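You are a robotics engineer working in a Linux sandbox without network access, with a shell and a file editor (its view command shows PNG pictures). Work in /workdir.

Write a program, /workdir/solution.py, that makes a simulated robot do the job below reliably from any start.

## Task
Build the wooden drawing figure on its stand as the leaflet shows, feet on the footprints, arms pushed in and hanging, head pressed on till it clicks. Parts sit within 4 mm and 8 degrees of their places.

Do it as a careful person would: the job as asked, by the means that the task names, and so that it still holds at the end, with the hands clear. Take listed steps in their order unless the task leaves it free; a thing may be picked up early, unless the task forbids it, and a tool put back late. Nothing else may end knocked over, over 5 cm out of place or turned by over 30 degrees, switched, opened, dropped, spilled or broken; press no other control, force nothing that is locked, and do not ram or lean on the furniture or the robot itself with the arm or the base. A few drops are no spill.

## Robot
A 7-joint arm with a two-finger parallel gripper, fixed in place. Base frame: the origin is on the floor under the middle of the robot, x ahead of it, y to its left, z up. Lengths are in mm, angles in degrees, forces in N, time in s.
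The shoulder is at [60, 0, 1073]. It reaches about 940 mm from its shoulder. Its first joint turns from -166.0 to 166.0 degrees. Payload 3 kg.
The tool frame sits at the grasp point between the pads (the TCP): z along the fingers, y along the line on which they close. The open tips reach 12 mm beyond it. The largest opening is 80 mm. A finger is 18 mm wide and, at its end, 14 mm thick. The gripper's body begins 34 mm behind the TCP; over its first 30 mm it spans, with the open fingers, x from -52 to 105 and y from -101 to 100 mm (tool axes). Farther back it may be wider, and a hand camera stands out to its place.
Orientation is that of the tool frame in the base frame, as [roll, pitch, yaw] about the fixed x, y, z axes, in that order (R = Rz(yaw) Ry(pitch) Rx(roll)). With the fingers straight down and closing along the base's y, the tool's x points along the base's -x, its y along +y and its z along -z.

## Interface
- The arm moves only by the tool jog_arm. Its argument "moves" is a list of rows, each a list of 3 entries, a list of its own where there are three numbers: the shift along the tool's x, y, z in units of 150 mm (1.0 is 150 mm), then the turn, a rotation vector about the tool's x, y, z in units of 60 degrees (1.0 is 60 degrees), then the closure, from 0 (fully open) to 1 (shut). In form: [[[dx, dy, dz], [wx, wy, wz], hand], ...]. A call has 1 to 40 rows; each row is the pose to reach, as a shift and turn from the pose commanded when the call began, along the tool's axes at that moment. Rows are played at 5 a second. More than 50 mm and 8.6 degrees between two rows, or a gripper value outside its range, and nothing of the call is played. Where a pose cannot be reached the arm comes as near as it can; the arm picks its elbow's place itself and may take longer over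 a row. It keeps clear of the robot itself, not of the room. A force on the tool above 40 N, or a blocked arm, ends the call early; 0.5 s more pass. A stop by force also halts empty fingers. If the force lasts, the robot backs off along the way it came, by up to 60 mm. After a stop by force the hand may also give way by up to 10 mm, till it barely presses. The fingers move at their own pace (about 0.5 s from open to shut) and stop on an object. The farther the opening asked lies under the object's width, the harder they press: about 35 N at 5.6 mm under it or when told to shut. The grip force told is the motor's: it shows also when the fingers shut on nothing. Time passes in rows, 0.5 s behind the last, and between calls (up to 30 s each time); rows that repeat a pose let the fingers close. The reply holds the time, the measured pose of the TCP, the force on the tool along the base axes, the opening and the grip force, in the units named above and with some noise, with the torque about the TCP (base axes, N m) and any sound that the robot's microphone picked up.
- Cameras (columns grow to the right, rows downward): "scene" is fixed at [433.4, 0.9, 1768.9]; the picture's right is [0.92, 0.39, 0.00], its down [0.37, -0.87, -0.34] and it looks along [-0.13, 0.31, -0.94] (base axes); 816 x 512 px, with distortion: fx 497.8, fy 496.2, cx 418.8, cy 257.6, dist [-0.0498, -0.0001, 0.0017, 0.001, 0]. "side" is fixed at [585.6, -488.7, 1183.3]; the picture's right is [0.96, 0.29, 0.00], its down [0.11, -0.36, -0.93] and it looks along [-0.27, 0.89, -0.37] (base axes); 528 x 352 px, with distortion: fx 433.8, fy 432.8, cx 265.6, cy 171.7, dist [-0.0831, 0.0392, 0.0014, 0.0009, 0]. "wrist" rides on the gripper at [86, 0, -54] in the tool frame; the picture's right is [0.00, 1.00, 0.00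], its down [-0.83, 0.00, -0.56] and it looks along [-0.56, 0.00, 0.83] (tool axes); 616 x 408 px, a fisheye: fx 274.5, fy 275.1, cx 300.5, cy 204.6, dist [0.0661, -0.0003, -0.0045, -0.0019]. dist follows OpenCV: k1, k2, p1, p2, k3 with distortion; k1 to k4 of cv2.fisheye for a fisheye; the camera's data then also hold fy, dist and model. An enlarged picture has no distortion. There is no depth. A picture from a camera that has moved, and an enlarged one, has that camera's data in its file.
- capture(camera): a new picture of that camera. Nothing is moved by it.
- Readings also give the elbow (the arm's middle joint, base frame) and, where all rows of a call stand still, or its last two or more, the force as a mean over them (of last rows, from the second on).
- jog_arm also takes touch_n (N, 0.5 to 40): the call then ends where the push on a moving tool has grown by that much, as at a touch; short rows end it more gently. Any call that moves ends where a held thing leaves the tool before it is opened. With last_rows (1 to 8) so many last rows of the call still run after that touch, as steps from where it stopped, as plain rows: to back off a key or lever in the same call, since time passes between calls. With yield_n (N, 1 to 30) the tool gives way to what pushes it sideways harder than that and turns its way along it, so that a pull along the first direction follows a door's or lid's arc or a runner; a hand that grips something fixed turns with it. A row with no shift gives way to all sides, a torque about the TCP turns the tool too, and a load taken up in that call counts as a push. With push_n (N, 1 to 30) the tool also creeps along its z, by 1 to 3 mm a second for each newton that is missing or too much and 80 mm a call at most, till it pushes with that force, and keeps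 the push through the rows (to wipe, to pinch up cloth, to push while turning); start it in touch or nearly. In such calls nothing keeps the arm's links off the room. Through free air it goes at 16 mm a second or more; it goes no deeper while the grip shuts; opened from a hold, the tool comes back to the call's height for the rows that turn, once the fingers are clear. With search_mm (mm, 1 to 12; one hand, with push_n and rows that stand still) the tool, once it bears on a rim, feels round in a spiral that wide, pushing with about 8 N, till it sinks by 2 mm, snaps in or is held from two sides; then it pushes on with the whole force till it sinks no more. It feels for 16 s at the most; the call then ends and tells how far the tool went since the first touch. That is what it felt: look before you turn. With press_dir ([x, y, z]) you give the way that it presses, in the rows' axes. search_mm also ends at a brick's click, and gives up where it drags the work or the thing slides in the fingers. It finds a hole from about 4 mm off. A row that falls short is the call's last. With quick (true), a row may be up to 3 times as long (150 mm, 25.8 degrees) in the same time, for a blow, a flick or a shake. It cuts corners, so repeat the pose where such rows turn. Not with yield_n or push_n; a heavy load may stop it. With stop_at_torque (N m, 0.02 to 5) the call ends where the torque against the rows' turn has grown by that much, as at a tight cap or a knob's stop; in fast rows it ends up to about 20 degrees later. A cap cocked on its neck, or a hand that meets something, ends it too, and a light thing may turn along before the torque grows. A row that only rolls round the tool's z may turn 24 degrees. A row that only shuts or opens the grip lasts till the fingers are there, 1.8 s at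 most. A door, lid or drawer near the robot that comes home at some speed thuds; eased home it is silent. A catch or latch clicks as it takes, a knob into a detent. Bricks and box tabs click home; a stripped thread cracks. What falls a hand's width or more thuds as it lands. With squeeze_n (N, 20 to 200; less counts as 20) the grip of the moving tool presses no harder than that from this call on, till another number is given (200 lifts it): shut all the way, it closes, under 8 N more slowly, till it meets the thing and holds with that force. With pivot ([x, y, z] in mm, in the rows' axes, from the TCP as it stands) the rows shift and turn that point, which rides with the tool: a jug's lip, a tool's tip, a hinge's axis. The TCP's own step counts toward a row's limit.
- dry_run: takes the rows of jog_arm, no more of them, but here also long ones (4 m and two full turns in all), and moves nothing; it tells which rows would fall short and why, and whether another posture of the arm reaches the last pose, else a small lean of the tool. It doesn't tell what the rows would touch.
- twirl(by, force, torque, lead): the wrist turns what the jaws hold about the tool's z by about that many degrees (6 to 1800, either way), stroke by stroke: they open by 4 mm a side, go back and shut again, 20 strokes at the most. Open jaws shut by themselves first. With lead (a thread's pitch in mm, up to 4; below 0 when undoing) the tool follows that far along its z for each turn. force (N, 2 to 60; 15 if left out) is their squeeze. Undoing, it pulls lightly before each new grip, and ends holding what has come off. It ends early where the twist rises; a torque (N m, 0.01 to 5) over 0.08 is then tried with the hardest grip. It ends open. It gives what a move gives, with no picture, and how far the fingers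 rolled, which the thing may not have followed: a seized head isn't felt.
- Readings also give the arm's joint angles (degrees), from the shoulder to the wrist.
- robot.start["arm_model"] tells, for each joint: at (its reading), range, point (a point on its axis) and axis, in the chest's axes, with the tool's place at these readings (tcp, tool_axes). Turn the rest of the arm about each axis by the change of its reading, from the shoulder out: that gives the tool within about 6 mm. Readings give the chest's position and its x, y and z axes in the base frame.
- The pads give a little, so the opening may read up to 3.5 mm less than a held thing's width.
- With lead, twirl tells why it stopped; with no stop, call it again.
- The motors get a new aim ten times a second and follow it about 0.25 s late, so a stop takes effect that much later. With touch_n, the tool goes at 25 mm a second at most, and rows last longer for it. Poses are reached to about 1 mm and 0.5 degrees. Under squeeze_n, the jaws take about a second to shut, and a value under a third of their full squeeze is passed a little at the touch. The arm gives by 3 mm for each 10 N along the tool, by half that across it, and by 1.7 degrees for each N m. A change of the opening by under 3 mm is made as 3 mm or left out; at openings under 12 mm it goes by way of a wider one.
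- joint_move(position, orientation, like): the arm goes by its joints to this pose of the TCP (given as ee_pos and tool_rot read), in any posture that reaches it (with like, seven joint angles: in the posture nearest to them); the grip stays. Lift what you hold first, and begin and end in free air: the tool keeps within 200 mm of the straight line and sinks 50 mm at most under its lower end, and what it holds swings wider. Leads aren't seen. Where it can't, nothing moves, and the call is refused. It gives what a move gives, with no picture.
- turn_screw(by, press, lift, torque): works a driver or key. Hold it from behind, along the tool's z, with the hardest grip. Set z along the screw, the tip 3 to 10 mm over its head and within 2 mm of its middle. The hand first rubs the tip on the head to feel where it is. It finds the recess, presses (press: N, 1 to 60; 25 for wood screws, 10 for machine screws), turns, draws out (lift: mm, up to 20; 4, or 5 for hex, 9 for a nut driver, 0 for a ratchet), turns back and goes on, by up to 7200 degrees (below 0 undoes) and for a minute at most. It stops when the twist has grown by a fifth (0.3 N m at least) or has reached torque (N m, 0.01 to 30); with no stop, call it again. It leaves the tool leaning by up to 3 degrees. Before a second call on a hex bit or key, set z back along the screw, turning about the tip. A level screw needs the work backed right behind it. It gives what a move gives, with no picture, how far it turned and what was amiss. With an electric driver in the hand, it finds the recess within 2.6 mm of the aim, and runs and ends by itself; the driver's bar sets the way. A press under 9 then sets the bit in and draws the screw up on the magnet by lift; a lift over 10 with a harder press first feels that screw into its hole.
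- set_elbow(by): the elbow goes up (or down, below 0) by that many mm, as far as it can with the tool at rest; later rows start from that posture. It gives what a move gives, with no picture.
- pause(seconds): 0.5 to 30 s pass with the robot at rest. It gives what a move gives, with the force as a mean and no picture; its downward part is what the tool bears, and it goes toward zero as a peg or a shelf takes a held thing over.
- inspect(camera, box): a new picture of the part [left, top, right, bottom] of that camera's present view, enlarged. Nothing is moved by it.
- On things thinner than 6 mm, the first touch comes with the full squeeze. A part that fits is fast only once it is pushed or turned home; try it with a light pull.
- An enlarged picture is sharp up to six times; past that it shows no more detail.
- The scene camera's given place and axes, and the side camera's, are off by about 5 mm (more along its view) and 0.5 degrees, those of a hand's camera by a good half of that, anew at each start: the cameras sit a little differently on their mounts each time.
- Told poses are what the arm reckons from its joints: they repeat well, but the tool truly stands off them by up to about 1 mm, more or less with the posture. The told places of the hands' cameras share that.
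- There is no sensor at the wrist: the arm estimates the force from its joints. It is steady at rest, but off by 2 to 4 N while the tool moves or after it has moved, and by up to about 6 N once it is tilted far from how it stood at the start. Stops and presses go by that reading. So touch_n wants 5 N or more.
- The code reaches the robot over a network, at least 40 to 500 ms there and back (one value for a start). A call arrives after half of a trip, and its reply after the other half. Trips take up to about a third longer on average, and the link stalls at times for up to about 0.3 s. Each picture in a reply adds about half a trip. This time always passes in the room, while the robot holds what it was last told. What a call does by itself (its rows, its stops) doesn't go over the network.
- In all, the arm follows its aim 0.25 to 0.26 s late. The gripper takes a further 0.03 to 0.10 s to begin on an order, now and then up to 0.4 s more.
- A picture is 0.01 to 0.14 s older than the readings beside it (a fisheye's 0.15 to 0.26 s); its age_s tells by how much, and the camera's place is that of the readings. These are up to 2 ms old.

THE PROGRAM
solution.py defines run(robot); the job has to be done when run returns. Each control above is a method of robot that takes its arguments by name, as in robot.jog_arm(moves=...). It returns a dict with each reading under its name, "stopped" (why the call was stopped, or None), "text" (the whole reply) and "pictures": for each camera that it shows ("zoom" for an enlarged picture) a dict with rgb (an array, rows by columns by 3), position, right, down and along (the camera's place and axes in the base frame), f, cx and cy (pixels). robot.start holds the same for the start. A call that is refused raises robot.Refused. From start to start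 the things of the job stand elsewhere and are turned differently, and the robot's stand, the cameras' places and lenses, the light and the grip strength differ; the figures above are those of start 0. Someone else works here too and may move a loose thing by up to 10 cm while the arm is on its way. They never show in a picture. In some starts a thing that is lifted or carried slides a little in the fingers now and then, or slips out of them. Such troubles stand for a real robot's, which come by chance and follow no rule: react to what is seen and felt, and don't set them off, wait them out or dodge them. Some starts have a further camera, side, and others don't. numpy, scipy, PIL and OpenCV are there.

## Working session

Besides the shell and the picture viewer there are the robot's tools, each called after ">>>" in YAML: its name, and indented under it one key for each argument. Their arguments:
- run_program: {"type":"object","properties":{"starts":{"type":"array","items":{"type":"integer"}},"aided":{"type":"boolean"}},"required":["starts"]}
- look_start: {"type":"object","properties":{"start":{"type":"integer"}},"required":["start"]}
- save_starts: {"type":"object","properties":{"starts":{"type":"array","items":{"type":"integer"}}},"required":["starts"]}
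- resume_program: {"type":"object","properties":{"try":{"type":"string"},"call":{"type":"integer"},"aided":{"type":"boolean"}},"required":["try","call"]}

Start 0 reads:
clock: 0.0
ee_pos: [20.7, 437.3, 985.9]
tool_rot: [179.9, 0.0, 180.0]
contact_force: [0.0, 0.0, 0.0]
wrist_torque: [0.0, 0.0, 0.0]
finger_gap: 80.1
finger_force: 0.1
joint angles: [53.6, -15.5, 41.7, 145.2, 14.0, 47.3, 84.7]
elbow: [1.1, 12.1, 1394.0]
chest position: [-0.1, 0.1, 1073.1]
chest axes: [[1.0, 0.0, 0.0], [0.0, 1.0, 0.0], [0.0, 0.0, 1.0]]
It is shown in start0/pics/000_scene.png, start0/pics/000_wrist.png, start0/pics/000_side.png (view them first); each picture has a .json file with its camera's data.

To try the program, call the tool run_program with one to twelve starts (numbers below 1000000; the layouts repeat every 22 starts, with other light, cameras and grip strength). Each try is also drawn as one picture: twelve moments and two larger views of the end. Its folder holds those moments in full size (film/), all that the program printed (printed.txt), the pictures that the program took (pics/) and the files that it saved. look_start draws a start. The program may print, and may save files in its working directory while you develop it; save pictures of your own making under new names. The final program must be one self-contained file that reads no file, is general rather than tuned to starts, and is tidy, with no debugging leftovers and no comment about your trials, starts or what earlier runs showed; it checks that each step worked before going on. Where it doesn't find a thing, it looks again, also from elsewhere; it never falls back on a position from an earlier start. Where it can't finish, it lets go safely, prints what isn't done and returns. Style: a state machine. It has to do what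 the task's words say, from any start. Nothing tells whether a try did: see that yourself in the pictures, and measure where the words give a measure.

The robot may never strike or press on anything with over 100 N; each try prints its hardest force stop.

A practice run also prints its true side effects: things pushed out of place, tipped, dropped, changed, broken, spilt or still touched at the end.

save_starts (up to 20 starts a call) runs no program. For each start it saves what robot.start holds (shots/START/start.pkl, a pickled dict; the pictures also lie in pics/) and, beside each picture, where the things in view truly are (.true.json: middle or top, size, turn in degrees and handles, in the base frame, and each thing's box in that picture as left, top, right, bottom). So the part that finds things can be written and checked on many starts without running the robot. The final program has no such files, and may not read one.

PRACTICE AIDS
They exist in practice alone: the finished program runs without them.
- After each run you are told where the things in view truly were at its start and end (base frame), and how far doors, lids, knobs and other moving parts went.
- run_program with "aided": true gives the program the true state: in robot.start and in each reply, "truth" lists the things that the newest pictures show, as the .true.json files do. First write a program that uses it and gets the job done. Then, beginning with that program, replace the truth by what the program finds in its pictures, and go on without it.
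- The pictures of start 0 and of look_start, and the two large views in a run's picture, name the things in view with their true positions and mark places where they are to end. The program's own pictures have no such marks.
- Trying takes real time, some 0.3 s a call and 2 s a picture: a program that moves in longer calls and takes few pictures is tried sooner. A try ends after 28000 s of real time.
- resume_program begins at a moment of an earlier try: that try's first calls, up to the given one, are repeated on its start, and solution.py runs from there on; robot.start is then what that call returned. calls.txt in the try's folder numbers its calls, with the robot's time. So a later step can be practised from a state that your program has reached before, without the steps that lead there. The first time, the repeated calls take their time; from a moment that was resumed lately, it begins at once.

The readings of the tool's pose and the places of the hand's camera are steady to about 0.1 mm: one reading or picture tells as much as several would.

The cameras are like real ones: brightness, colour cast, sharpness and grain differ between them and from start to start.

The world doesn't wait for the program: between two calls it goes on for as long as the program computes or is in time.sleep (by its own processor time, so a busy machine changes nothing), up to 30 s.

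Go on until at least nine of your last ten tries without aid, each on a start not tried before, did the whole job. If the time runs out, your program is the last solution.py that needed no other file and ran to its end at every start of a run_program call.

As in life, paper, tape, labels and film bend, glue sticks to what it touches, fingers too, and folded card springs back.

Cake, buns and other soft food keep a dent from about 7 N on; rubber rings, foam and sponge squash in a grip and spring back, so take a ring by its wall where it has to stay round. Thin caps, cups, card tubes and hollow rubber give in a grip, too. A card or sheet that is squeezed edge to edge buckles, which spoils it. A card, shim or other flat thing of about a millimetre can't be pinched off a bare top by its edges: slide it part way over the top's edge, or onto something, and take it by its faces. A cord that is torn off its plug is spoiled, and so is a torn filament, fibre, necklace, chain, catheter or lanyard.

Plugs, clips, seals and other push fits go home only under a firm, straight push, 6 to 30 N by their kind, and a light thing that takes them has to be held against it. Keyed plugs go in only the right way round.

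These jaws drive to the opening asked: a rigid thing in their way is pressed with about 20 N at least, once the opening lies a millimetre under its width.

```bash
cd /workdir; ls -laR . | head -50; cat start0/pics/*.json; nproc; free -g; python3 -V; python3 -c "import cv2, scipy, numpy; print(cv2.__version__, scipy.__version__, numpy.__version__)"; pip list 2>/dev/null
```

```text
.:
total 16
drwxr-xr-x  4 agent agent 4096 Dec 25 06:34 .
drwxr-xr-x 22 root  root  4096 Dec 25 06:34 ..
drwxr-xr-x  2 agent agent 4096 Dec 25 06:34 pics
drwxr-xr-x  3 agent agent 4096 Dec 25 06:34 start0

./pics:
total 8
drwxr-xr-x 2 agent agent 4096 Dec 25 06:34 .
drwxr-xr-x 4 agent agent 4096 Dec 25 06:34 ..

./start0:
total 12
drwxr-xr-x 3 agent agent 4096 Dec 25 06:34 .
drwxr-xr-x 4 agent agent 4096 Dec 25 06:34 ..
drwxr-xr-x 2 agent agent 4096 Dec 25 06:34 pics

./start0/pics:
total 1304
drwxr-xr-x 2 agent agent   4096 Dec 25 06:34 .
drwxr-xr-x 3 agent agent   4096 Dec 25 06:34 ..
-rw-r--r-- 1 agent agent    270 Jan  1  1970 000_scene.json
-rw-r--r-- 1 agent agent 613434 Jan  1  1970 000_scene.png
-rw-r--r-- 1 agent agent    274 Jan  1  1970 000_side.json
-rw-r--r-- 1 agent agent 296347 Jan  1  1970 000_side.png
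-rw-r--r-- 1 agent agent    271 Jan  1  1970 000_wrist.json
-rw-r--r-- 1 agent agent 400485 Jan  1  1970 000_wrist.png
{"position": [433.4, 0.9, 1768.9], "right": [0.9216, 0.3882, 0.0], "down": [0.3657, -0.8682, -0.3353], "along": [-0.1302, 0.309, -0.9421], "f": 497.8, "cx": 418.8, "cy": 257.6, "fy": 496.2, "dist": [-0.0498, -0.0001, 0.0017, 0.001, 0], "model": "radial", "age_s": 0.103}{"position": [585.6, -488.7, 1183.3], "right": [0.9567, 0.2911, 0.0], "down": [0.1084, -0.3563, -0.9281], "along": [-0.2702, 0.8879, -0.3724], "f": 433.8, "cx": 265.6, "cy": 171.7, "fy": 432.8, "dist": [-0.0831, 0.0392, 0.0014, 0.0009, 0], "model": "radial", "age_s": 0.095}{"position": [-64.9, 436.1, 1041.4], "right": [0.0009, 1.0, 0.0008], "down": [0.8269, -0.0013, 0.5624], "along": [0.5624, 0.0001, -0.8269], "f": 274.5, "cx": 300.5, "cy": 204.6, "fy": 275.1, "dist": [0.0661, -0.0003, -0.0045, -0.0019], "model": "fisheye", "age_s": 0.212}2
               total        used        free      shared  buff/cache   available
Mem:               3           0           3           0           0           3
Swap:              0           0           0
Python 3.13.15
4.12.0 1.16.1 2.3.5
```

View /workdir/start0/pics/000_scene.png

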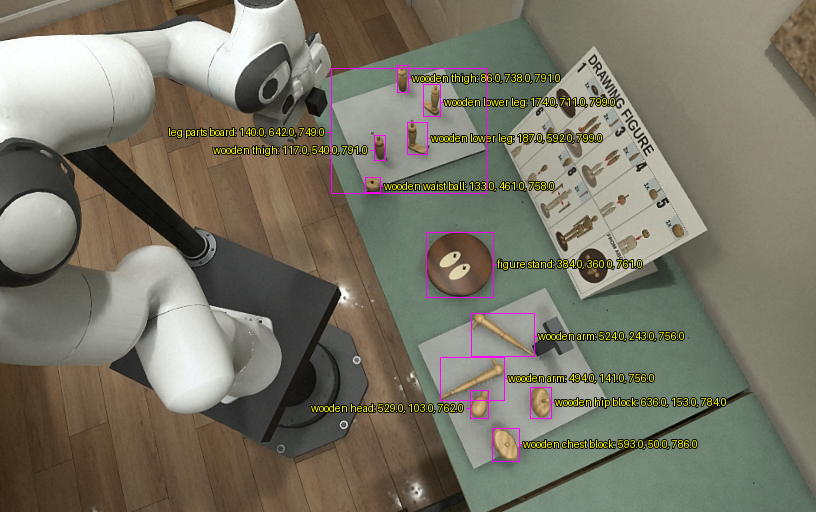

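View /workdir/start0/pics/000_wrist.png

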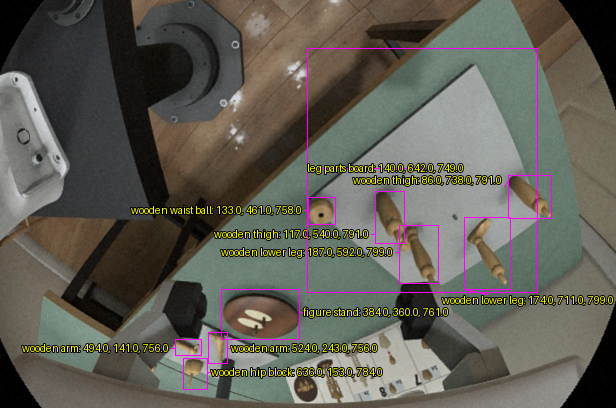

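View /workdir/start0/pics/000_side.png

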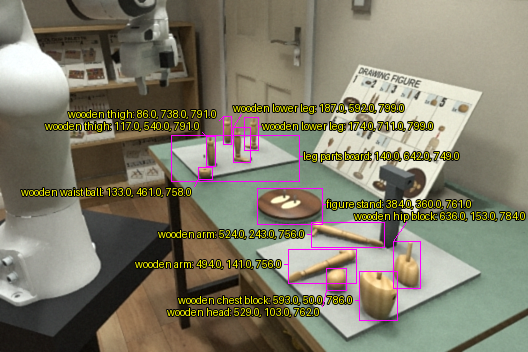

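>>> save_starts:
  starts: [0,1,2,3,4,5,6,7,8,9,10,11]

```text
shots/0: start.pkl, pics/000_scene.true.json, pics/000_wrist.true.json, pics/000_side.true.json
shots/1: start.pkl, pics/000_scene.true.json, pics/000_wrist.true.json, pics/000_side.true.json
shots/2: start.pkl, pics/000_scene.true.json, pics/000_wrist.true.json, pics/000_side.true.json
shots/3: start.pkl, pics/000_scene.true.json, pics/000_wrist.true.json, pics/000_side.true.json
shots/4: start.pkl, pics/000_scene.true.json, pics/000_wrist.true.json, pics/000_side.true.json
shots/5: start.pkl, pics/000_scene.true.json, pics/000_wrist.true.json, pics/000_side.true.json
shots/6: start.pkl, pics/000_scene.true.json, pics/000_wrist.true.json, pics/000_side.true.json
shots/7: start.pkl, pics/000_scene.true.json, pics/000_wrist.true.json, pics/000_side.true.json
shots/8: start.pkl, pics/000_scene.true.json, pics/000_wrist.true.json, pics/000_side.true.json
shots/9: start.pkl, pics/000_scene.true.json, pics/000_wrist.true.json, pics/000_side.true.json
shots/10: start.pkl, pics/000_scene.true.json, pics/000_wrist.true.json, pics/000_side.true.json
shots/11: start.pkl, pics/000_scene.true.json, pics/000_wrist.true.json, pics/000_side.true.json
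```

```bash
cd /workdir; ls -R shots/0; cat shots/0/pics/000_scene.true.json; python3 -c "
import pickle
s=pickle.load(open('shots/0/start.pkl','rb'))
for k,v in s.items():
    if k=='pictures':
        for c,p in v.items(): print(c,{a:(b if a!='rgb' else b.shape) for a,b in p.items()})
    else: print(k,v)
"
```

```text
shots/0:
pics
start.pkl

shots/0/pics:
000_scene.json
000_scene.png
000_scene.true.json
000_side.json
000_side.png
000_side.true.json
000_wrist.json
000_wrist.png
000_wrist.true.json
{"time_s": 0.0, "things": [{"name": "figure stand", "centre": [384.0, 360.0, 761.0], "size": [144.0, 144.0, 42.0], "yaw": -32.0, "tilt": 0, "foot_top_z": [740.0, 782.0], "box": [426, 232, 493, 297]}, {"name": "wooden lower leg", "centre": [187.0, 592.0, 799.0], "size": [21.0, 46.0, 100.0], "yaw": 89.0, "tilt": 0, "foot_top_z": [749.0, 849.0], "box": [407, 122, 427, 154]}, {"name": "wooden thigh", "centre": [117.0, 540.0, 791.0], "size": [25.0, 25.0, 85.0], "yaw": -82.0, "tilt": 0, "foot_top_z": [749.0, 834.0], "box": [374, 135, 385, 160]}, {"name": "wooden arm", "centre": [524.0, 243.0, 756.0], "size": [38.0, 22.0, 143.0], "yaw": -102.0, "tilt": 89, "foot_top_z": [739.0, 773.0], "box": [471, 313, 534, 356]}, {"name": "wooden lower leg", "centre": [174.0, 711.0, 799.0], "size": [21.0, 46.0, 100.0], "yaw": -113.0, "tilt": 0, "foot_top_z": [749.0, 849.0], "box": [423, 84, 440, 116]}, {"name": "wooden thigh", "centre": [86.0, 738.0, 791.0], "size": [25.0, 25.0, 85.0], "yaw": 71.0, "tilt": 0, "foot_top_z": [749.0, 834.0], "box": [397, 65, 408, 92]}, {"name": "wooden arm", "centre": [494.0, 141.0, 756.0], "size": [38.0, 22.0, 143.0], "yaw": 138.0, "tilt": 89, "foot_top_z": [739.0, 773.0], "box": [440, 357, 504, 400]}, {"name": "wooden hip block", "centre": [636.0, 153.0, 784.0],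 "size": [59.0, 37.0, 70.0], "yaw": -63.0, "tilt": 0, "foot_top_z": [749.0, 819.0], "box": [530, 387, 551, 418]}, {"name": "wooden waist ball", "centre": [133.0, 461.0, 758.0], "size": [33.0, 33.0, 18.0], "yaw": -126.0, "tilt": 0, "foot_top_z": [749.0, 767.0], "box": [365, 177, 380, 192]}, {"name": "wooden chest block", "centre": [593.0, 50.0, 786.0], "size": [61.0, 37.0, 74.0], "yaw": -36.0, "tilt": 0, "foot_top_z": [749.0, 823.0], "box": [492, 428, 519, 461]}, {"name": "wooden head", "centre": [529.0, 103.0, 762.0], "size": [31.0, 31.0, 52.0], "yaw": 14.0, "tilt": 77, "foot_top_z": [735.0, 789.0], "box": [470, 390, 488, 418]}, {"name": "leg parts board", "centre": [140.0, 642.0, 749.0], "size": [260.0, 300.0, 18.0], "yaw": -45.0, "tilt": 0, "foot_top_z": [740.0, 758.0], "box": [331, 68, 486, 193]}]}stopped None
text clock: 0.0
ee_pos: [20.7, 437.3, 985.9]
tool_rot: [179.9, 0.0, 180.0]
contact_force: [0.0, 0.0, 0.0]
wrist_torque: [0.0, 0.0, 0.0]
finger_gap: 80.1
finger_force: 0.1
joint angles: [53.6, -15.5, 41.7, 145.2, 14.0, 47.3, 84.7]
elbow: [1.1, 12.1, 1394.0]
chest position: [-0.1, 0.1, 1073.1]
chest axes: [[1.0, 0.0, 0.0], [0.0, 1.0, 0.0], [0.0, 0.0, 1.0]]
clock 0.0
ee_pos [20.7, 437.3, 985.9]
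tool_rot [179.9, 0.0, 180.0]
contact_force [0.0, 0.0, 0.0]
wrist_torque [0.0, 0.0, 0.0]
finger_gap 80.1
finger_force 0.1
joint angles [53.6, -15.5, 41.7, 145.2, 14.0, 47.3, 84.7]
elbow [1.1, 12.1, 1394.0]
chest position [-0.1, 0.1, 1073.1]
chest axes [[1.0, 0.0, 0.0], [0.0, 1.0, 0.0], [0.0, 0.0, 1.0]]
scene {'position': array([4.3340e+02, 9.0000e-01, 1.7689e+03]), 'right': array([0.9216, 0.3882, 0.    ]), 'down': array([ 0.3657, -0.8682, -0.3353]), 'along': array([-0.1302,  0.309 , -0.9421]), 'f': 497.8, 'cx': 418.8, 'cy': 257.6, 'fy': 496.2, 'dist': array([-0.0498, -0.0001,  0.0017,  0.001 ,  0.    ]), 'model': 'radial', 'age_s': 0.103, 'rgb': (512, 816, 3)}
wrist {'position': array([ -64.9,  436.1, 1041.4]), 'right': array([9.e-04, 1.e+00, 8.e-04]), 'down': array([ 0.8269, -0.0013,  0.5624]), 'along': array([ 5.624e-01,  1.000e-04, -8.269e-01]), 'f': 274.5, 'cx': 300.5, 'cy': 204.6, 'fy': 275.1, 'dist': array([ 0.0661, -0.0003, -0.0045, -0.0019]), 'model': 'fisheye', 'age_s': 0.212, 'rgb': (408, 616, 3)}
side {'position': array([ 585.6, -488.7, 1183.3]), 'right': array([0.9567, 0.2911, 0.    ]), 'down': array([ 0.1084, -0.3563, -0.9281]), 'along': array([-0.2702,  0.8879, -0.3724]), 'f': 433.8, 'cx': 265.6, 'cy': 171.7, 'fy': 432.8, 'dist': array([-0.0831,  0.0392,  0.0014,  0.0009,  0.    ]), 'model': 'radial', 'age_s': 0.095, 'rgb': (352, 528, 3)}
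arm_model {'at': [53.63, -15.49, 41.66, 145.2, 13.95, 47.29, 84.71], 'range': [[-164.0, 164.0], [-99.0, 99.0], [-164.0, 164.0], [6.0, 174.0], [-164.0, 164.0], [-33.0, 179.0], [-209.0, 119.0]], 'point': [[60.0, 0.0, 0.0], [60.0, 0.0, 0.0], [10.0, -67.9, 304.5], [1.0, 12.4, 321.0], [12.5, 349.5, 119.7], [12.5, 349.5, 119.7], [20.6, 437.2, 12.8]], 'axis': [[0.0, 0.0, 1.0], [-0.8052, 0.5931, 0.0], [-0.1584, -0.215, 0.9637], [-0.9814, -0.0727, -0.1775], [0.0683, 0.7324, -0.6775], [-0.9957, 0.0927, -0.0001], [0.0002, 0.0011, -1.0]], 'slides': [False, False, False, False, False, False, False], 'tcp': [20.7, 437.4, -87.2], 'tool_axes': [[-1.0, 0.0005, -0.0002], [0.0005, 1.0, 0.0011], [0.0002, 0.0011, -1.0]]}
```

```bash
cd /workdir; python3 -c "
import cv2, numpy as np
ims=[cv2.imread(f'shots/{i}/pics/000_scene.png') for i in range(12)]
print([i.shape for i in ims])
for k in range(2):
    a=[cv2.resize(i,(816,512)) for i in ims[6*k:6*k+6]]
    cv2.imwrite(f'/tmp/m{k}.png',np.vstack([np.hstack(a[2*r:2*r+2]) for r in range(3)]))
"
```

```text
[(512, 816, 3), (512, 816, 3), (512, 816, 3), (512, 816, 3), (512, 816, 3), (512, 816, 3), (512, 816, 3), (512, 816, 3), (512, 816, 3), (512, 816, 3), (512, 816, 3), (512, 816, 3)]
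```

View /tmp/m0.png

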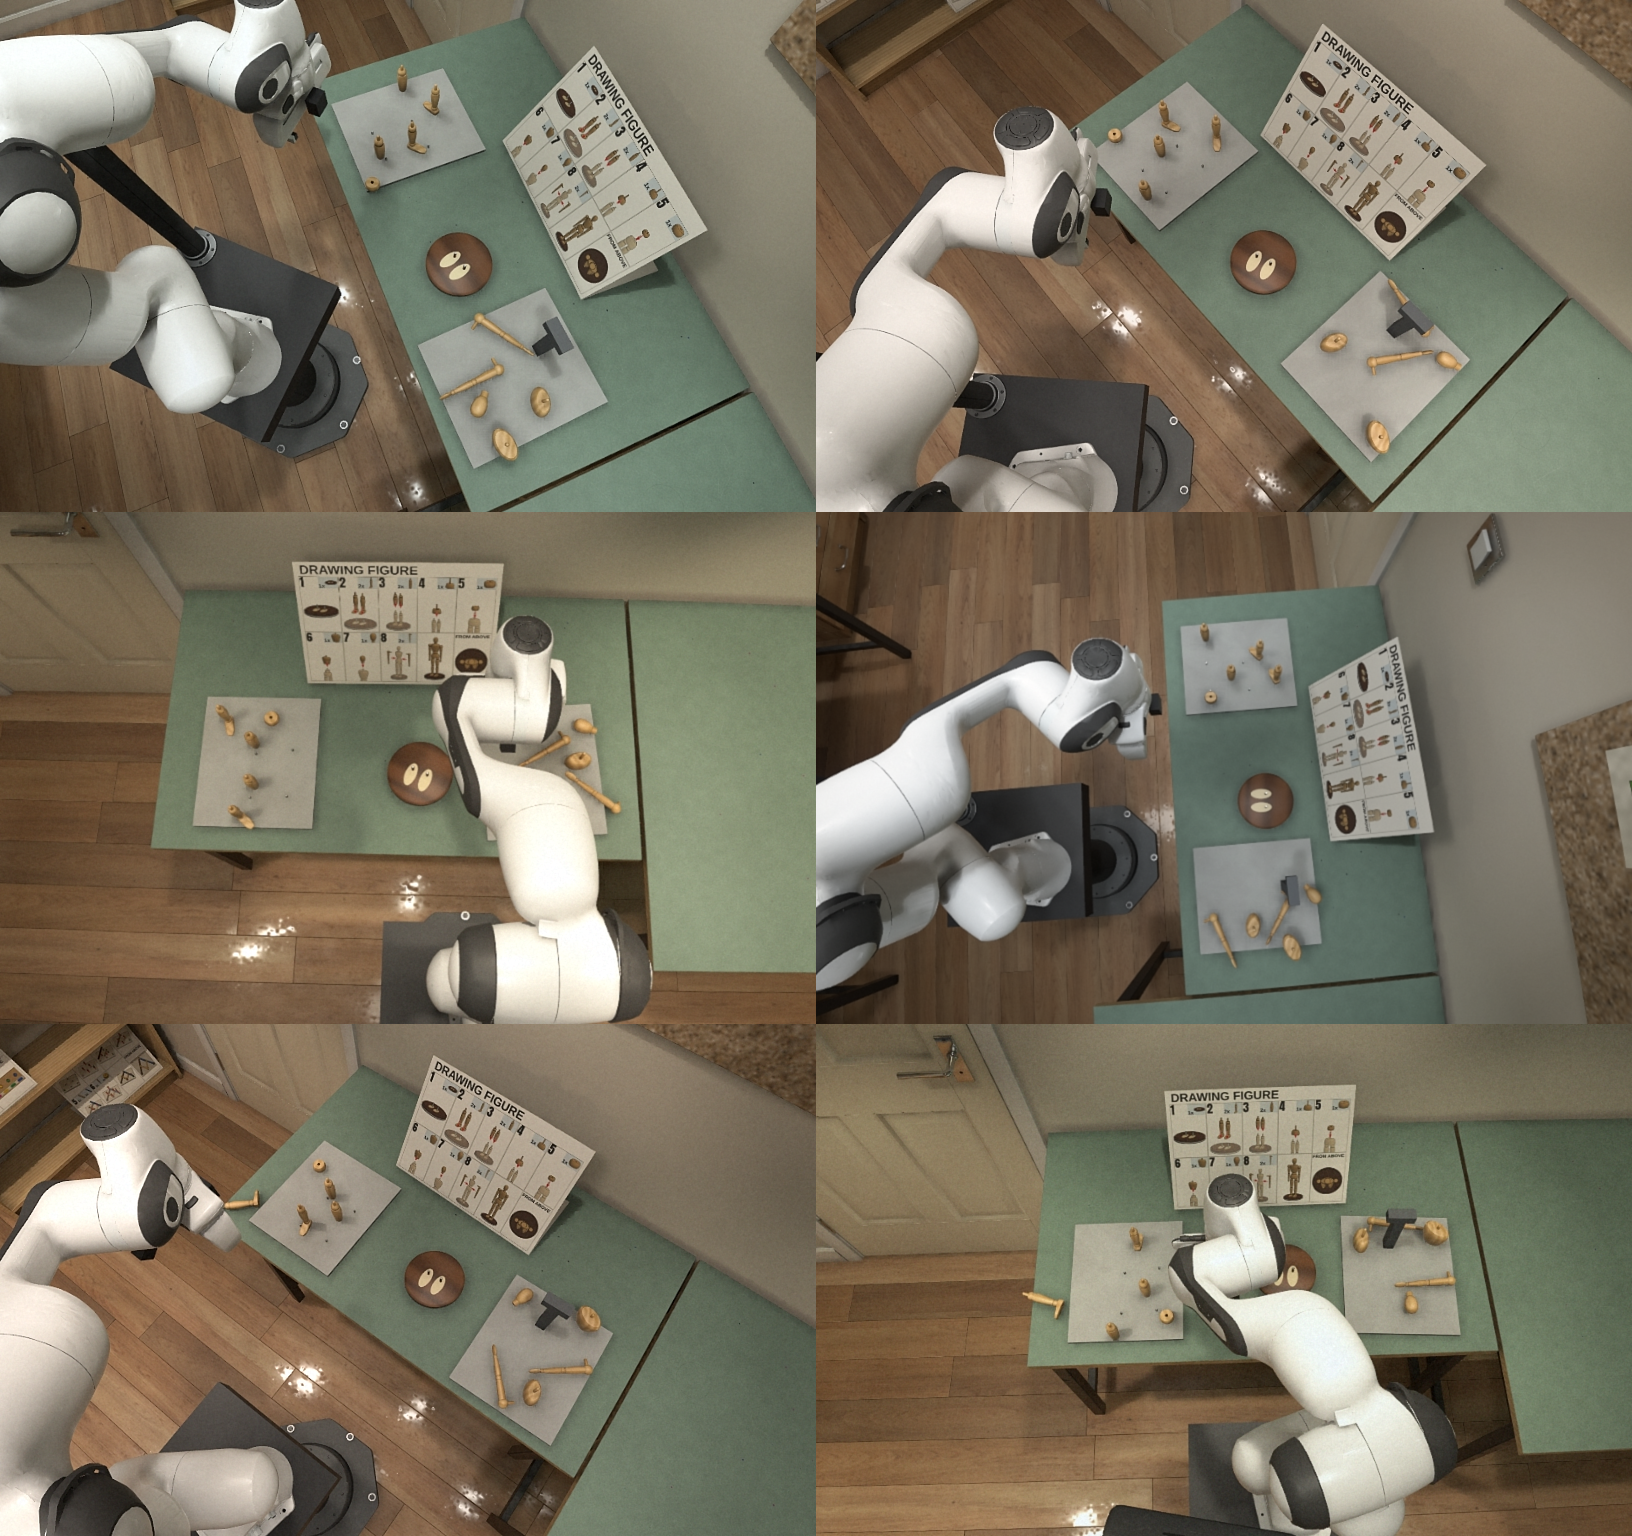

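View /tmp/m1.png

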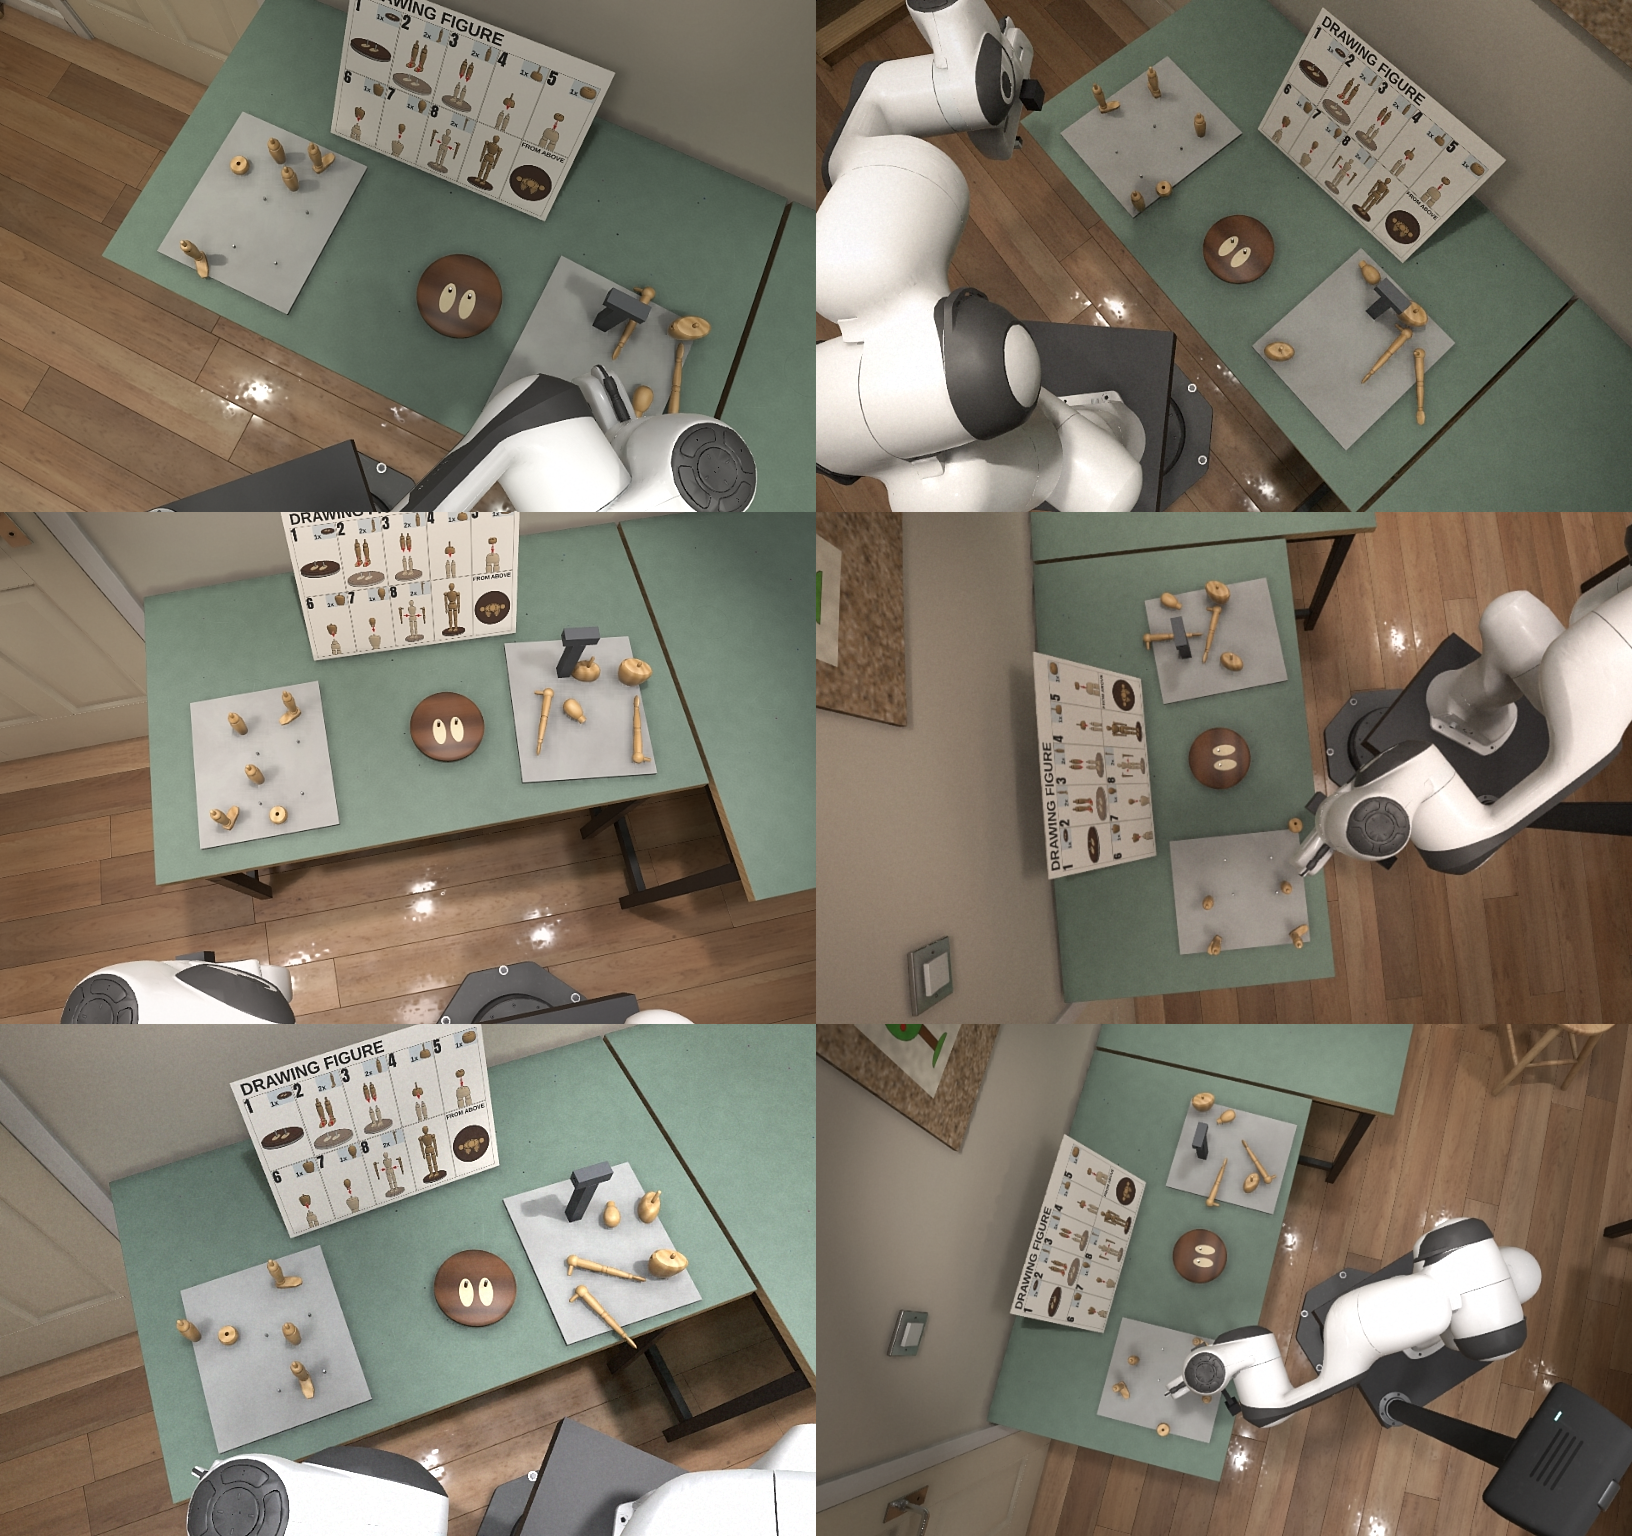

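>>> save_starts:
  starts: [12,13,14,15]

```text
shots/12: start.pkl, pics/000_scene.true.json, pics/000_wrist.true.json, pics/000_side.true.json
shots/13: start.pkl, pics/000_scene.true.json, pics/000_wrist.true.json, pics/000_side.true.json
shots/14: start.pkl, pics/000_scene.true.json, pics/000_wrist.true.json, pics/000_side.true.json
shots/15: start.pkl, pics/000_scene.true.json, pics/000_wrist.true.json, pics/000_side.true.json
```

```bash
cd /workdir; cat > /tmp/t.py <<'E'
import json,pickle,glob,numpy as np
for i in range(16):
    s=pickle.load(open(f'shots/{i}/start.pkl','rb'))
    th={}
    for f in glob.glob(f'shots/{i}/pics/*.true.json'):
        for t in json.load(open(f))['things']:
            th[(t['name'],tuple(t['centre']))]=t
    print('==',i,s['ee_pos'],s['tool_rot'],s['chest position'],list(s['pictures']), s['pictures']['scene']['position'])
    for k in sorted(th):
        t=th[k]; print('   ',t['name'][-12:],[int(x) for x in t['centre']],[int(x) for x in t['size']],t['yaw'],t['tilt'],t['foot_top_z'], {a:b for a,b in t.items() if a not in('name','centre','size','yaw','tilt','foot_top_z','box')} or '')
E
python3 /tmp/t.py
```

```text
== 0 [20.7, 437.3, 985.9] [179.9, 0.0, 180.0] [-0.1, 0.1, 1073.1] ['scene', 'wrist', 'side'] [4.3340e+02 9.0000e-01 1.7689e+03]
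    figure stand [384, 360, 761] [144, 144, 42] -32.0 0 [740.0, 782.0] 
     parts board [140, 642, 749] [260, 300, 18] -45.0 0 [740.0, 758.0] 
    wooden arm [494, 141, 756] [38, 22, 143] 138.0 89 [739.0, 773.0] 
    wooden arm [524, 243, 756] [38, 22, 143] -102.0 89 [739.0, 773.0] 
     chest block [593, 50, 786] [61, 37, 74] -36.0 0 [749.0, 823.0] 
    wooden head [529, 103, 762] [31, 31, 52] 14.0 77 [735.0, 789.0] 
    en hip block [636, 153, 784] [59, 37, 70] -63.0 0 [749.0, 819.0] 
    en lower leg [174, 711, 799] [21, 46, 100] -113.0 0 [749.0, 849.0] 
    en lower leg [187, 592, 799] [21, 46, 100] 89.0 0 [749.0, 849.0] 
    wooden thigh [86, 738, 791] [25, 25, 85] 71.0 0 [749.0, 834.0] 
    wooden thigh [117, 540, 791] [25, 25, 85] -82.0 0 [749.0, 834.0] 
    n waist ball [133, 461, 758] [33, 33, 18] -126.0 0 [749.0, 767.0] 
== 1 [83.1, 464.3, 1033.0] [-180.0, 0.0, -179.8] [0.2, 0.1, 1073.1] ['scene', 'wrist', 'side'] [ 343.2  145.4 1862.7]
    figure stand [395, 489, 761] [144, 144, 42] -28.0 0 [740.0, 782.0] 
     parts board [175, 748, 749] [260, 300, 18] -45.0 0 [740.0, 758.0] 
    wooden arm [687, 290, 756] [38, 22, 143] -77.0 89 [739.0, 773.0] 
    wooden arm [711, 408, 756] [38, 22, 143] 33.0 89 [739.0, 773.0] 
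     chest block [626, 138, 786] [61, 37, 74] -71.0 0 [749.0, 823.0] 
    wooden head [784, 294, 762] [31, 31, 52] -95.0 77 [735.0, 789.0] 
    en hip block [547, 320, 784] [59, 37, 70] 23.0 0 [749.0, 819.0] 
    en lower leg [163, 815, 799] [21, 46, 100] 68.0 0 [749.0, 849.0] 
    en lower leg [275, 776, 799] [21, 46, 100] 6.0 0 [749.0, 849.0] 
    wooden thigh [127, 629, 791] [25, 25, 85] 129.0 0 [749.0, 834.0] 
    wooden thigh [148, 740, 791] [25, 25, 85] -123.0 0 [749.0, 834.0] 
    n waist ball [35, 779, 758] [33, 33, 18] 157.0 0 [749.0, 767.0] 
== 2 [533.5, 1.6, 1039.7] [-180.0, 0.0, 179.9] [-0.1, -0.1, 1073.1] ['scene', 'wrist', 'side'] [ 101.   145.1 2154.7]
     parts board [496, -119, 820] [260, 300, 161] -85.0 0 [740.0, 901.0] 
    gure leaflet [791, 200, 873] [420, 193, 265] -89.0 0 [740.0, 1005.0] 
    figure stand [481, 146, 761] [144, 144, 42] -112.0 0 [740.0, 782.0] 
    wooden arm [453, -234, 752] [38, 22, 143] -37.0 89 [732.0, 773.0] 
    wooden arm [539, -119, 756] [38, 22, 143] 31.0 89 [739.0, 773.0] 
     chest block [389, -134, 786] [61, 37, 74] 34.0 0 [749.0, 823.0] 
    wooden head [595, -219, 762] [31, 31, 52] -178.0 77 [735.0, 789.0] 
    en hip block [516, -200, 784] [59, 37, 70] 97.0 0 [749.0, 819.0] 
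    en lower leg [367, 520, 799] [21, 46, 100] -42.0 0 [749.0, 849.0] 
    en lower leg [581, 575, 799] [21, 46, 100] -80.0 0 [749.0, 849.0] 
    wooden thigh [445, 507, 791] [25, 25, 85] 59.0 0 [749.0, 834.0] 
    wooden thigh [539, 513, 791] [25, 25, 85] 126.0 0 [749.0, 834.0] 
    n waist ball [599, 481, 758] [33, 33, 18] 80.0 0 [749.0, 767.0] 
== 3 [383.8, 296.9, 1016.0] [180.0, 0.0, -179.9] [-0.1, -0.1, 1073.1] ['scene', 'wrist', 'side'] [ 555.4   22.2 1872.7]
    figure stand [643, 126, 761] [144, 144, 42] -94.0 0 [740.0, 782.0] 
     parts board [603, 505, 749] [260, 300, 18] -90.0 0 [740.0, 758.0] 
    wooden arm [501, -211, 755] [38, 22, 143] -160.0 87 [735.0, 774.0] 
    wooden arm [643, -164, 756] [38, 22, 143] 147.0 89 [739.0, 773.0] 
     chest block [668, -229, 786] [61, 37, 74] -70.0 0 [749.0, 823.0] 
    wooden head [735, -115, 762] [31, 31, 52] 54.0 77 [735.0, 789.0] 
    en hip block [582, -179, 784] [59, 37, 70] -99.0 0 [749.0, 819.0] 
    en lower leg [655, 534, 799] [21, 46, 100] -142.0 0 [749.0, 849.0] 
    en lower leg [698, 463, 799] [21, 46, 100] -160.0 0 [749.0, 849.0] 
    wooden thigh [521, 590, 791] [25, 25, 85] -96.0 0 [749.0, 834.0] 
    wooden thigh [582, 469, 791] [25, 25, 85] 123.0 0 [749.0, 834.0] 
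    n waist ball [523, 414, 758] [33, 33, 18] 44.0 0 [749.0, 767.0] 
== 4 [382.3, 282.2, 1084.2] [-180.0, 0.0, -180.0] [-0.1, -0.1, 1072.9] ['scene', 'wrist', 'side'] [ 287.8 -246.5 1831.9]
    figure stand [646, -39, 761] [144, 144, 42] -87.0 0 [740.0, 782.0] 
     parts board [653, 305, 749] [260, 300, 18] -90.0 0 [740.0, 758.0] 
    wooden arm [544, -292, 756] [38, 22, 143] -49.0 89 [739.0, 773.0] 
    wooden arm [636, -389, 756] [38, 22, 143] 36.0 89 [739.0, 773.0] 
     chest block [757, -382, 786] [61, 37, 74] 67.0 0 [749.0, 823.0] 
    wooden head [725, -234, 762] [31, 31, 52] 89.0 77 [735.0, 789.0] 
    en hip block [550, -366, 784] [59, 37, 70] -159.0 0 [749.0, 819.0] 
    en lower leg [531, 494, 750] [21, 46, 100] 134.0 89 [739.0, 762.0] 
    en lower leg [570, 301, 799] [21, 46, 100] -76.0 0 [749.0, 849.0] 
    wooden thigh [640, 250, 791] [25, 25, 85] -18.0 0 [749.0, 834.0] 
    wooden thigh [680, 304, 791] [25, 25, 85] -121.0 0 [749.0, 834.0] 
    n waist ball [728, 387, 758] [33, 33, 18] 60.0 0 [749.0, 767.0] 
== 5 [409.5, 114.9, 1015.3] [180.0, 0.0, -180.0] [0.1, 0.0, 1072.9] ['scene', 'wrist', 'side'] [-104.   124.3 2167.1]
    gure leaflet [785, 36, 873] [420, 193, 265] -89.0 0 [740.0, 1005.0] 
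    figure stand [506, -13, 761] [144, 144, 42] -96.0 0 [740.0, 782.0] 
     parts board [503, 355, 749] [260, 300, 18] -90.0 0 [740.0, 758.0] 
    wooden arm [474, -335, 756] [38, 22, 143] 2.0 89 [739.0, 773.0] 
    wooden arm [612, -287, 756] [38, 22, 143] 169.0 89 [739.0, 773.0] 
     chest block [580, -369, 786] [61, 37, 74] 48.0 0 [749.0, 823.0] 
    wooden head [417, -294, 762] [31, 31, 52] -74.0 77 [735.0, 789.0] 
    en hip block [579, -198, 784] [59, 37, 70] 175.0 0 [749.0, 819.0] 
    en lower leg [448, 552, 750] [21, 46, 100] -109.0 89 [739.0, 762.0] 
    en lower leg [598, 330, 799] [21, 46, 100] 84.0 0 [749.0, 849.0] 
    wooden thigh [364, 377, 791] [25, 25, 85] 71.0 0 [749.0, 834.0] 
    wooden thigh [465, 308, 791] [25, 25, 85] 96.0 0 [749.0, 834.0] 
    n waist ball [404, 261, 758] [33, 33, 18] -108.0 0 [749.0, 767.0] 
== 6 [462.4, 81.0, 1054.8] [-180.0, 0.0, -180.0] [-0.0, 0.0, 1073.1] ['scene', 'wrist', 'side'] [ 264.2  175.8 1840.8]
     parts board [577, 191, 820] [260, 300, 161] -48.0 0 [740.0, 901.0] 
    figure stand [410, 378, 761] [144, 144, 42] -38.0 0 [740.0, 782.0] 
    wooden arm [661, 242, 752] [38, 22, 143] 128.0 89 [732.0, 773.0] 
    wooden arm [698, 114, 754] [38, 22, 143] -28.0 95 [731.0, 776.0] 
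     chest block [737, 196, 786] [61, 37, 74] -21.0 0 [749.0, 823.0] 
    wooden head [624, 114, 762] [31, 31, 52] 159.0 77 [735.0, 789.0] 
    en hip block [463, 182, 784] [59, 37, 70] -33.0 0 [749.0, 819.0] 
    en lower leg [12, 575, 799] [21, 46, 100] -3.0 0 [749.0, 849.0] 
    en lower leg [267, 687, 799] [21, 46, 100] 117.0 0 [749.0, 849.0] 
    wooden thigh [194, 721, 791] [25, 25, 85] -31.0 0 [749.0, 834.0] 
    wooden thigh [202, 662, 791] [25, 25, 85] -61.0 0 [749.0, 834.0] 
    n waist ball [122, 730, 758] [33, 33, 18] -98.0 0 [749.0, 767.0] 
== 7 [-83.8, 499.1, 1050.2] [-180.0, 0.0, 180.0] [0.0, 0.1, 1073.0] ['scene', 'wrist', 'side'] [ 291.7   46.1 1862.4]
    figure stand [278, 391, 761] [144, 144, 42] -39.0 0 [740.0, 782.0] 
     parts board [69, 642, 749] [260, 300, 18] -45.0 0 [740.0, 758.0] 
    wooden arm [569, 201, 756] [38, 22, 143] 139.0 89 [739.0, 773.0] 
    wooden arm [636, 144, 761] [38, 22, 143] -170.0 85 [733.0, 789.0] 
     chest block [615, 276, 786] [61, 37, 74] 144.0 0 [749.0, 823.0] 
    wooden head [540, 359, 762] [31, 31, 52] 54.0 77 [735.0, 789.0] 
    en hip block [370, 190, 784] [59, 37, 70] 1.0 0 [749.0, 819.0] 
    en lower leg [-27, 697, 799] [21, 46, 100] 117.0 0 [749.0, 849.0] 
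    en lower leg [65, 748, 799] [21, 46, 100] -149.0 0 [749.0, 849.0] 
    wooden thigh [69, 467, 791] [25, 25, 85] -110.0 0 [749.0, 834.0] 
    wooden thigh [178, 646, 791] [25, 25, 85] 73.0 0 [749.0, 834.0] 
    n waist ball [114, 508, 758] [33, 33, 18] 149.0 0 [749.0, 767.0] 
== 8 [290.2, 473.4, 1054.8] [180.0, 0.0, 180.0] [0.1, -0.1, 1072.9] ['scene', 'wrist', 'side'] [ 292.4  217.2 1810. ]
    figure stand [705, 91, 761] [144, 144, 42] -92.0 0 [740.0, 782.0] 
    wooden arm [629, -278, 756] [38, 22, 143] -107.0 89 [739.0, 773.0] 
    wooden arm [682, -87, 756] [38, 22, 143] 66.0 89 [739.0, 773.0] 
     chest block [739, -288, 786] [61, 37, 74] -123.0 0 [749.0, 823.0] 
    wooden head [688, -159, 762] [31, 31, 52] 140.0 77 [735.0, 789.0] 
    en hip block [768, -203, 784] [59, 37, 70] 68.0 0 [749.0, 819.0] 
    en lower leg [601, 521, 799] [21, 46, 100] 62.0 0 [749.0, 849.0] 
    en lower leg [784, 390, 799] [21, 46, 100] -154.0 0 [749.0, 849.0] 
    wooden thigh [665, 462, 791] [25, 25, 85] 146.0 0 [749.0, 834.0] 
    wooden thigh [772, 484, 791] [25, 25, 85] 93.0 0 [749.0, 834.0] 
    n waist ball [588, 433, 758] [33, 33, 18] 28.0 0 [749.0, 767.0] 
== 9 [168.6, 444.5, 1046.0] [180.0, 0.0, -180.0] [-0.1, -0.2, 1072.9] ['scene', 'wrist', 'side'] [ 313.5  526.9 1877.8]
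    figure stand [405, 469, 761] [144, 144, 42] -45.0 0 [740.0, 782.0] 
     parts board [175, 677, 749] [260, 300, 18] -45.0 0 [740.0, 758.0] 
    wooden arm [616, 256, 756] [38, 22, 143] 25.0 89 [739.0, 773.0] 
    wooden arm [671, 319, 756] [38, 22, 143] 133.0 90 [741.0, 770.0] 
     chest block [653, 172, 786] [61, 37, 74] 13.0 0 [749.0, 823.0] 
    wooden head [733, 252, 762] [31, 31, 52] 114.0 77 [735.0, 790.0] 
    en hip block [528, 274, 784] [59, 37, 70] -168.0 0 [749.0, 819.0] 
    en lower leg [13, 662, 799] [21, 46, 100] -20.0 0 [749.0, 849.0] 
    en lower leg [143, 807, 799] [21, 46, 100] -171.0 0 [749.0, 849.0] 
    wooden thigh [105, 600, 791] [25, 25, 85] 147.0 0 [749.0, 834.0] 
    wooden thigh [218, 735, 791] [25, 25, 85] -45.0 0 [749.0, 834.0] 
    n waist ball [171, 479, 755] [33, 33, 18] 14.0 31 [735.0, 775.0] 
== 10 [-138.7, 463.0, 1070.0] [180.0, 0.0, -180.0] [0.1, -0.0, 1072.9] ['scene', 'wrist', 'side'] [-105.4  348.5 1771.3]
    figure stand [306, 438, 761] [144, 144, 42] -63.0 0 [740.0, 782.0] 
    wooden arm [342, 215, 755] [38, 22, 143] 154.0 87 [735.0, 774.0] 
    wooden arm [425, 239, 756] [38, 22, 143] -172.0 89 [739.0, 773.0] 
     chest block [474, 152, 786] [61, 37, 74] -80.0 0 [749.0, 823.0] 
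    wooden head [541, 267, 762] [31, 31, 52] -54.0 77 [735.0, 789.0] 
    en hip block [584, 209, 784] [59, 37, 70] 14.0 0 [749.0, 819.0] 
    en lower leg [30, 622, 799] [21, 46, 100] -46.0 0 [749.0, 849.0] 
    en lower leg [178, 740, 799] [21, 46, 100] 32.0 0 [749.0, 849.0] 
    wooden thigh [23, 837, 791] [25, 25, 85] 53.0 0 [749.0, 834.0] 
    wooden thigh [91, 677, 791] [25, 25, 85] -170.0 0 [749.0, 834.0] 
    n waist ball [47, 784, 758] [33, 33, 18] 179.0 0 [749.0, 767.0] 
== 11 [180.9, 509.0, 985.2] [-180.0, 0.0, 180.0] [-0.1, 0.0, 1073.0] ['scene', 'wrist', 'side'] [ 201.1  443.  2225.6]
    figure stand [442, 400, 761] [144, 144, 42] -39.0 0 [740.0, 782.0] 
     parts board [211, 642, 749] [260, 300, 18] -45.0 0 [740.0, 758.0] 
    wooden arm [584, 251, 759] [38, 22, 143] -141.0 90 [744.0, 773.0] 
    wooden arm [586, 131, 756] [38, 22, 143] -90.0 89 [739.0, 773.0] 
     chest block [793, 179, 786] [61, 37, 74] 72.0 0 [749.0, 823.0] 
    wooden head [733, 144, 762] [31, 31, 52] 12.0 77 [735.0, 789.0] 
    en hip block [540, 181, 784] [59, 37, 70] -65.0 0 [749.0, 819.0] 
    en lower leg [240, 514, 799] [21, 46, 100] -63.0 0 [749.0, 849.0] 
    en lower leg [242, 747, 799] [21, 46, 100] -95.0 0 [749.0, 849.0] 
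    wooden thigh [117, 571, 791] [25, 25, 85] -132.0 0 [749.0, 834.0] 
    wooden thigh [293, 681, 791] [25, 25, 85] 171.0 0 [749.0, 834.0] 
    n waist ball [104, 709, 758] [33, 33, 18] -41.0 0 [749.0, 767.0] 
== 12 [241.2, 336.7, 982.8] [180.0, 0.0, -180.0] [-0.2, -0.1, 1072.9] ['scene', 'wrist', 'side'] [ 251.4  135.1 1924.3]
    figure stand [463, 385, 761] [144, 144, 42] -47.0 0 [740.0, 782.0] 
     parts board [211, 642, 749] [260, 300, 18] -45.0 0 [740.0, 758.0] 
    wooden arm [610, 249, 756] [38, 22, 143] 156.0 89 [739.0, 773.0] 
    wooden arm [809, 238, 752] [38, 22, 143] -16.0 90 [733.0, 772.0] 
     chest block [555, 153, 786] [61, 37, 74] 148.0 0 [749.0, 823.0] 
    wooden head [736, 110, 762] [31, 31, 52] -121.0 77 [735.0, 789.0] 
    en hip block [685, 171, 784] [59, 37, 70] -60.0 0 [749.0, 819.0] 
    en lower leg [171, 565, 799] [21, 46, 100] 52.0 0 [749.0, 849.0] 
    en lower leg [233, 629, 799] [21, 46, 100] -70.0 0 [749.0, 849.0] 
    wooden thigh [42, 711, 753] [25, 25, 85] -101.0 98 [733.0, 774.0] 
    wooden thigh [326, 699, 791] [25, 25, 85] -108.0 0 [749.0, 834.0] 
    n waist ball [130, 536, 758] [33, 33, 18] 139.0 0 [749.0, 767.0] 
== 13 [387.1, 136.5, 1087.6] [180.0, 0.0, 180.0] [-0.0, 0.2, 1072.8] ['scene', 'wrist', 'side'] [ 438.5   10.6 1802.4]
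     parts board [616, 238, 820] [260, 300, 161] -49.0 0 [740.0, 901.0] 
    figure stand [421, 420, 761] [144, 144, 42] -57.0 0 [740.0, 782.0] 
    wooden arm [588, 237, 756] [38, 22, 143] 149.0 89 [739.0, 773.0] 
    wooden arm [688, 172, 752] [38, 22, 143] 2.0 89 [732.0, 773.0] 
     chest block [600, 106, 786] [61, 37, 74] -47.0 0 [749.0, 823.0] 
    wooden head [474, 239, 762] [31, 31, 52] 117.0 77 [735.0, 789.0] 
    en hip block [685, 346, 784] [59, 37, 70] 94.0 0 [749.0, 819.0] 
    en lower leg [128, 756, 799] [21, 46, 100] -124.0 0 [749.0, 849.0] 
    en lower leg [174, 633, 799] [21, 46, 100] -48.0 0 [749.0, 849.0] 
    wooden thigh [52, 604, 791] [25, 25, 85] 0.0 0 [749.0, 834.0] 
    wooden thigh [210, 470, 753] [25, 25, 85] 40.0 98 [730.0, 776.0] 
    n waist ball [106, 573, 758] [33, 33, 18] 53.0 0 [749.0, 767.0] 
== 14 [392.4, -155.7, 1089.0] [-179.9, 0.0, -180.0] [0.0, -0.0, 1073.1] ['scene', 'wrist', 'side'] [ 264.   262.1 1847.5]
     parts board [531, -217, 820] [260, 300, 161] -93.0 0 [740.0, 901.0] 
    figure stand [527, 87, 761] [144, 144, 42] -96.0 0 [740.0, 782.0] 
    wooden arm [451, -340, 753] [38, 22, 143] 23.0 94 [732.0, 774.0] 
    wooden arm [605, -326, 755] [38, 22, 143] 163.0 87 [735.0, 774.0] 
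     chest block [629, -139, 786] [61, 37, 74] -18.0 0 [749.0, 823.0] 
    wooden head [554, -205, 762] [31, 31, 52] 142.0 77 [735.0, 789.0] 
    en hip block [544, -325, 784] [59, 37, 70] -52.0 0 [749.0, 819.0] 
    en lower leg [420, 348, 799] [21, 46, 100] 160.0 0 [749.0, 849.0] 
    en lower leg [445, 515, 799] [21, 46, 100] -119.0 0 [749.0, 849.0] 
    wooden thigh [612, 421, 791] [25, 25, 85] -90.0 0 [749.0, 834.0] 
    wooden thigh [628, 488, 791] [25, 25, 85] -137.0 0 [749.0, 834.0] 
    n waist ball [520, 544, 755] [33, 33, 18] 26.0 27 [736.0, 773.0] 
== 15 [259.7, 429.9, 1016.4] [180.0, 0.1, 180.0] [-0.0, -0.0, 1073.1] ['scene', 'wrist', 'side'] [ 189.1  269.  1907.6]
     parts board [581, 267, 820] [260, 300, 161] -51.0 0 [740.0, 901.0] 
    gure leaflet [605, 654, 873] [420, 193, 265] -46.0 0 [740.0, 1005.0] 
    figure stand [355, 459, 761] [144, 144, 42] -64.0 0 [740.0, 782.0] 
     parts board [140, 713, 749] [260, 300, 18] -45.0 0 [740.0, 758.0] 
    wooden arm [541, 286, 756] [38, 22, 143] 170.0 89 [739.0, 773.0] 
    wooden arm [643, 160, 755] [38, 22, 143] 38.0 95 [733.0, 776.0] 
     chest block [719, 243, 786] [61, 37, 74] -163.0 0 [749.0, 823.0] 
    wooden head [578, 165, 762] [31, 31, 52] 116.0 77 [735.0, 789.0] 
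    en hip block [597, 256, 784] [59, 37, 70] -154.0 0 [749.0, 819.0] 
    en lower leg [130, 778, 799] [21, 46, 100] -119.0 0 [749.0, 849.0] 
    en lower leg [146, 552, 799] [21, 46, 100] -115.0 0 [749.0, 849.0] 
    wooden thigh [3, 820, 752] [25, 25, 85] -135.0 87 [736.0, 769.0] 
    wooden thigh [88, 676, 791] [25, 25, 85] 139.0 0 [749.0, 834.0] 
    n waist ball [35, 594, 755] [33, 33, 18] -72.0 28 [736.0, 773.0] 
```

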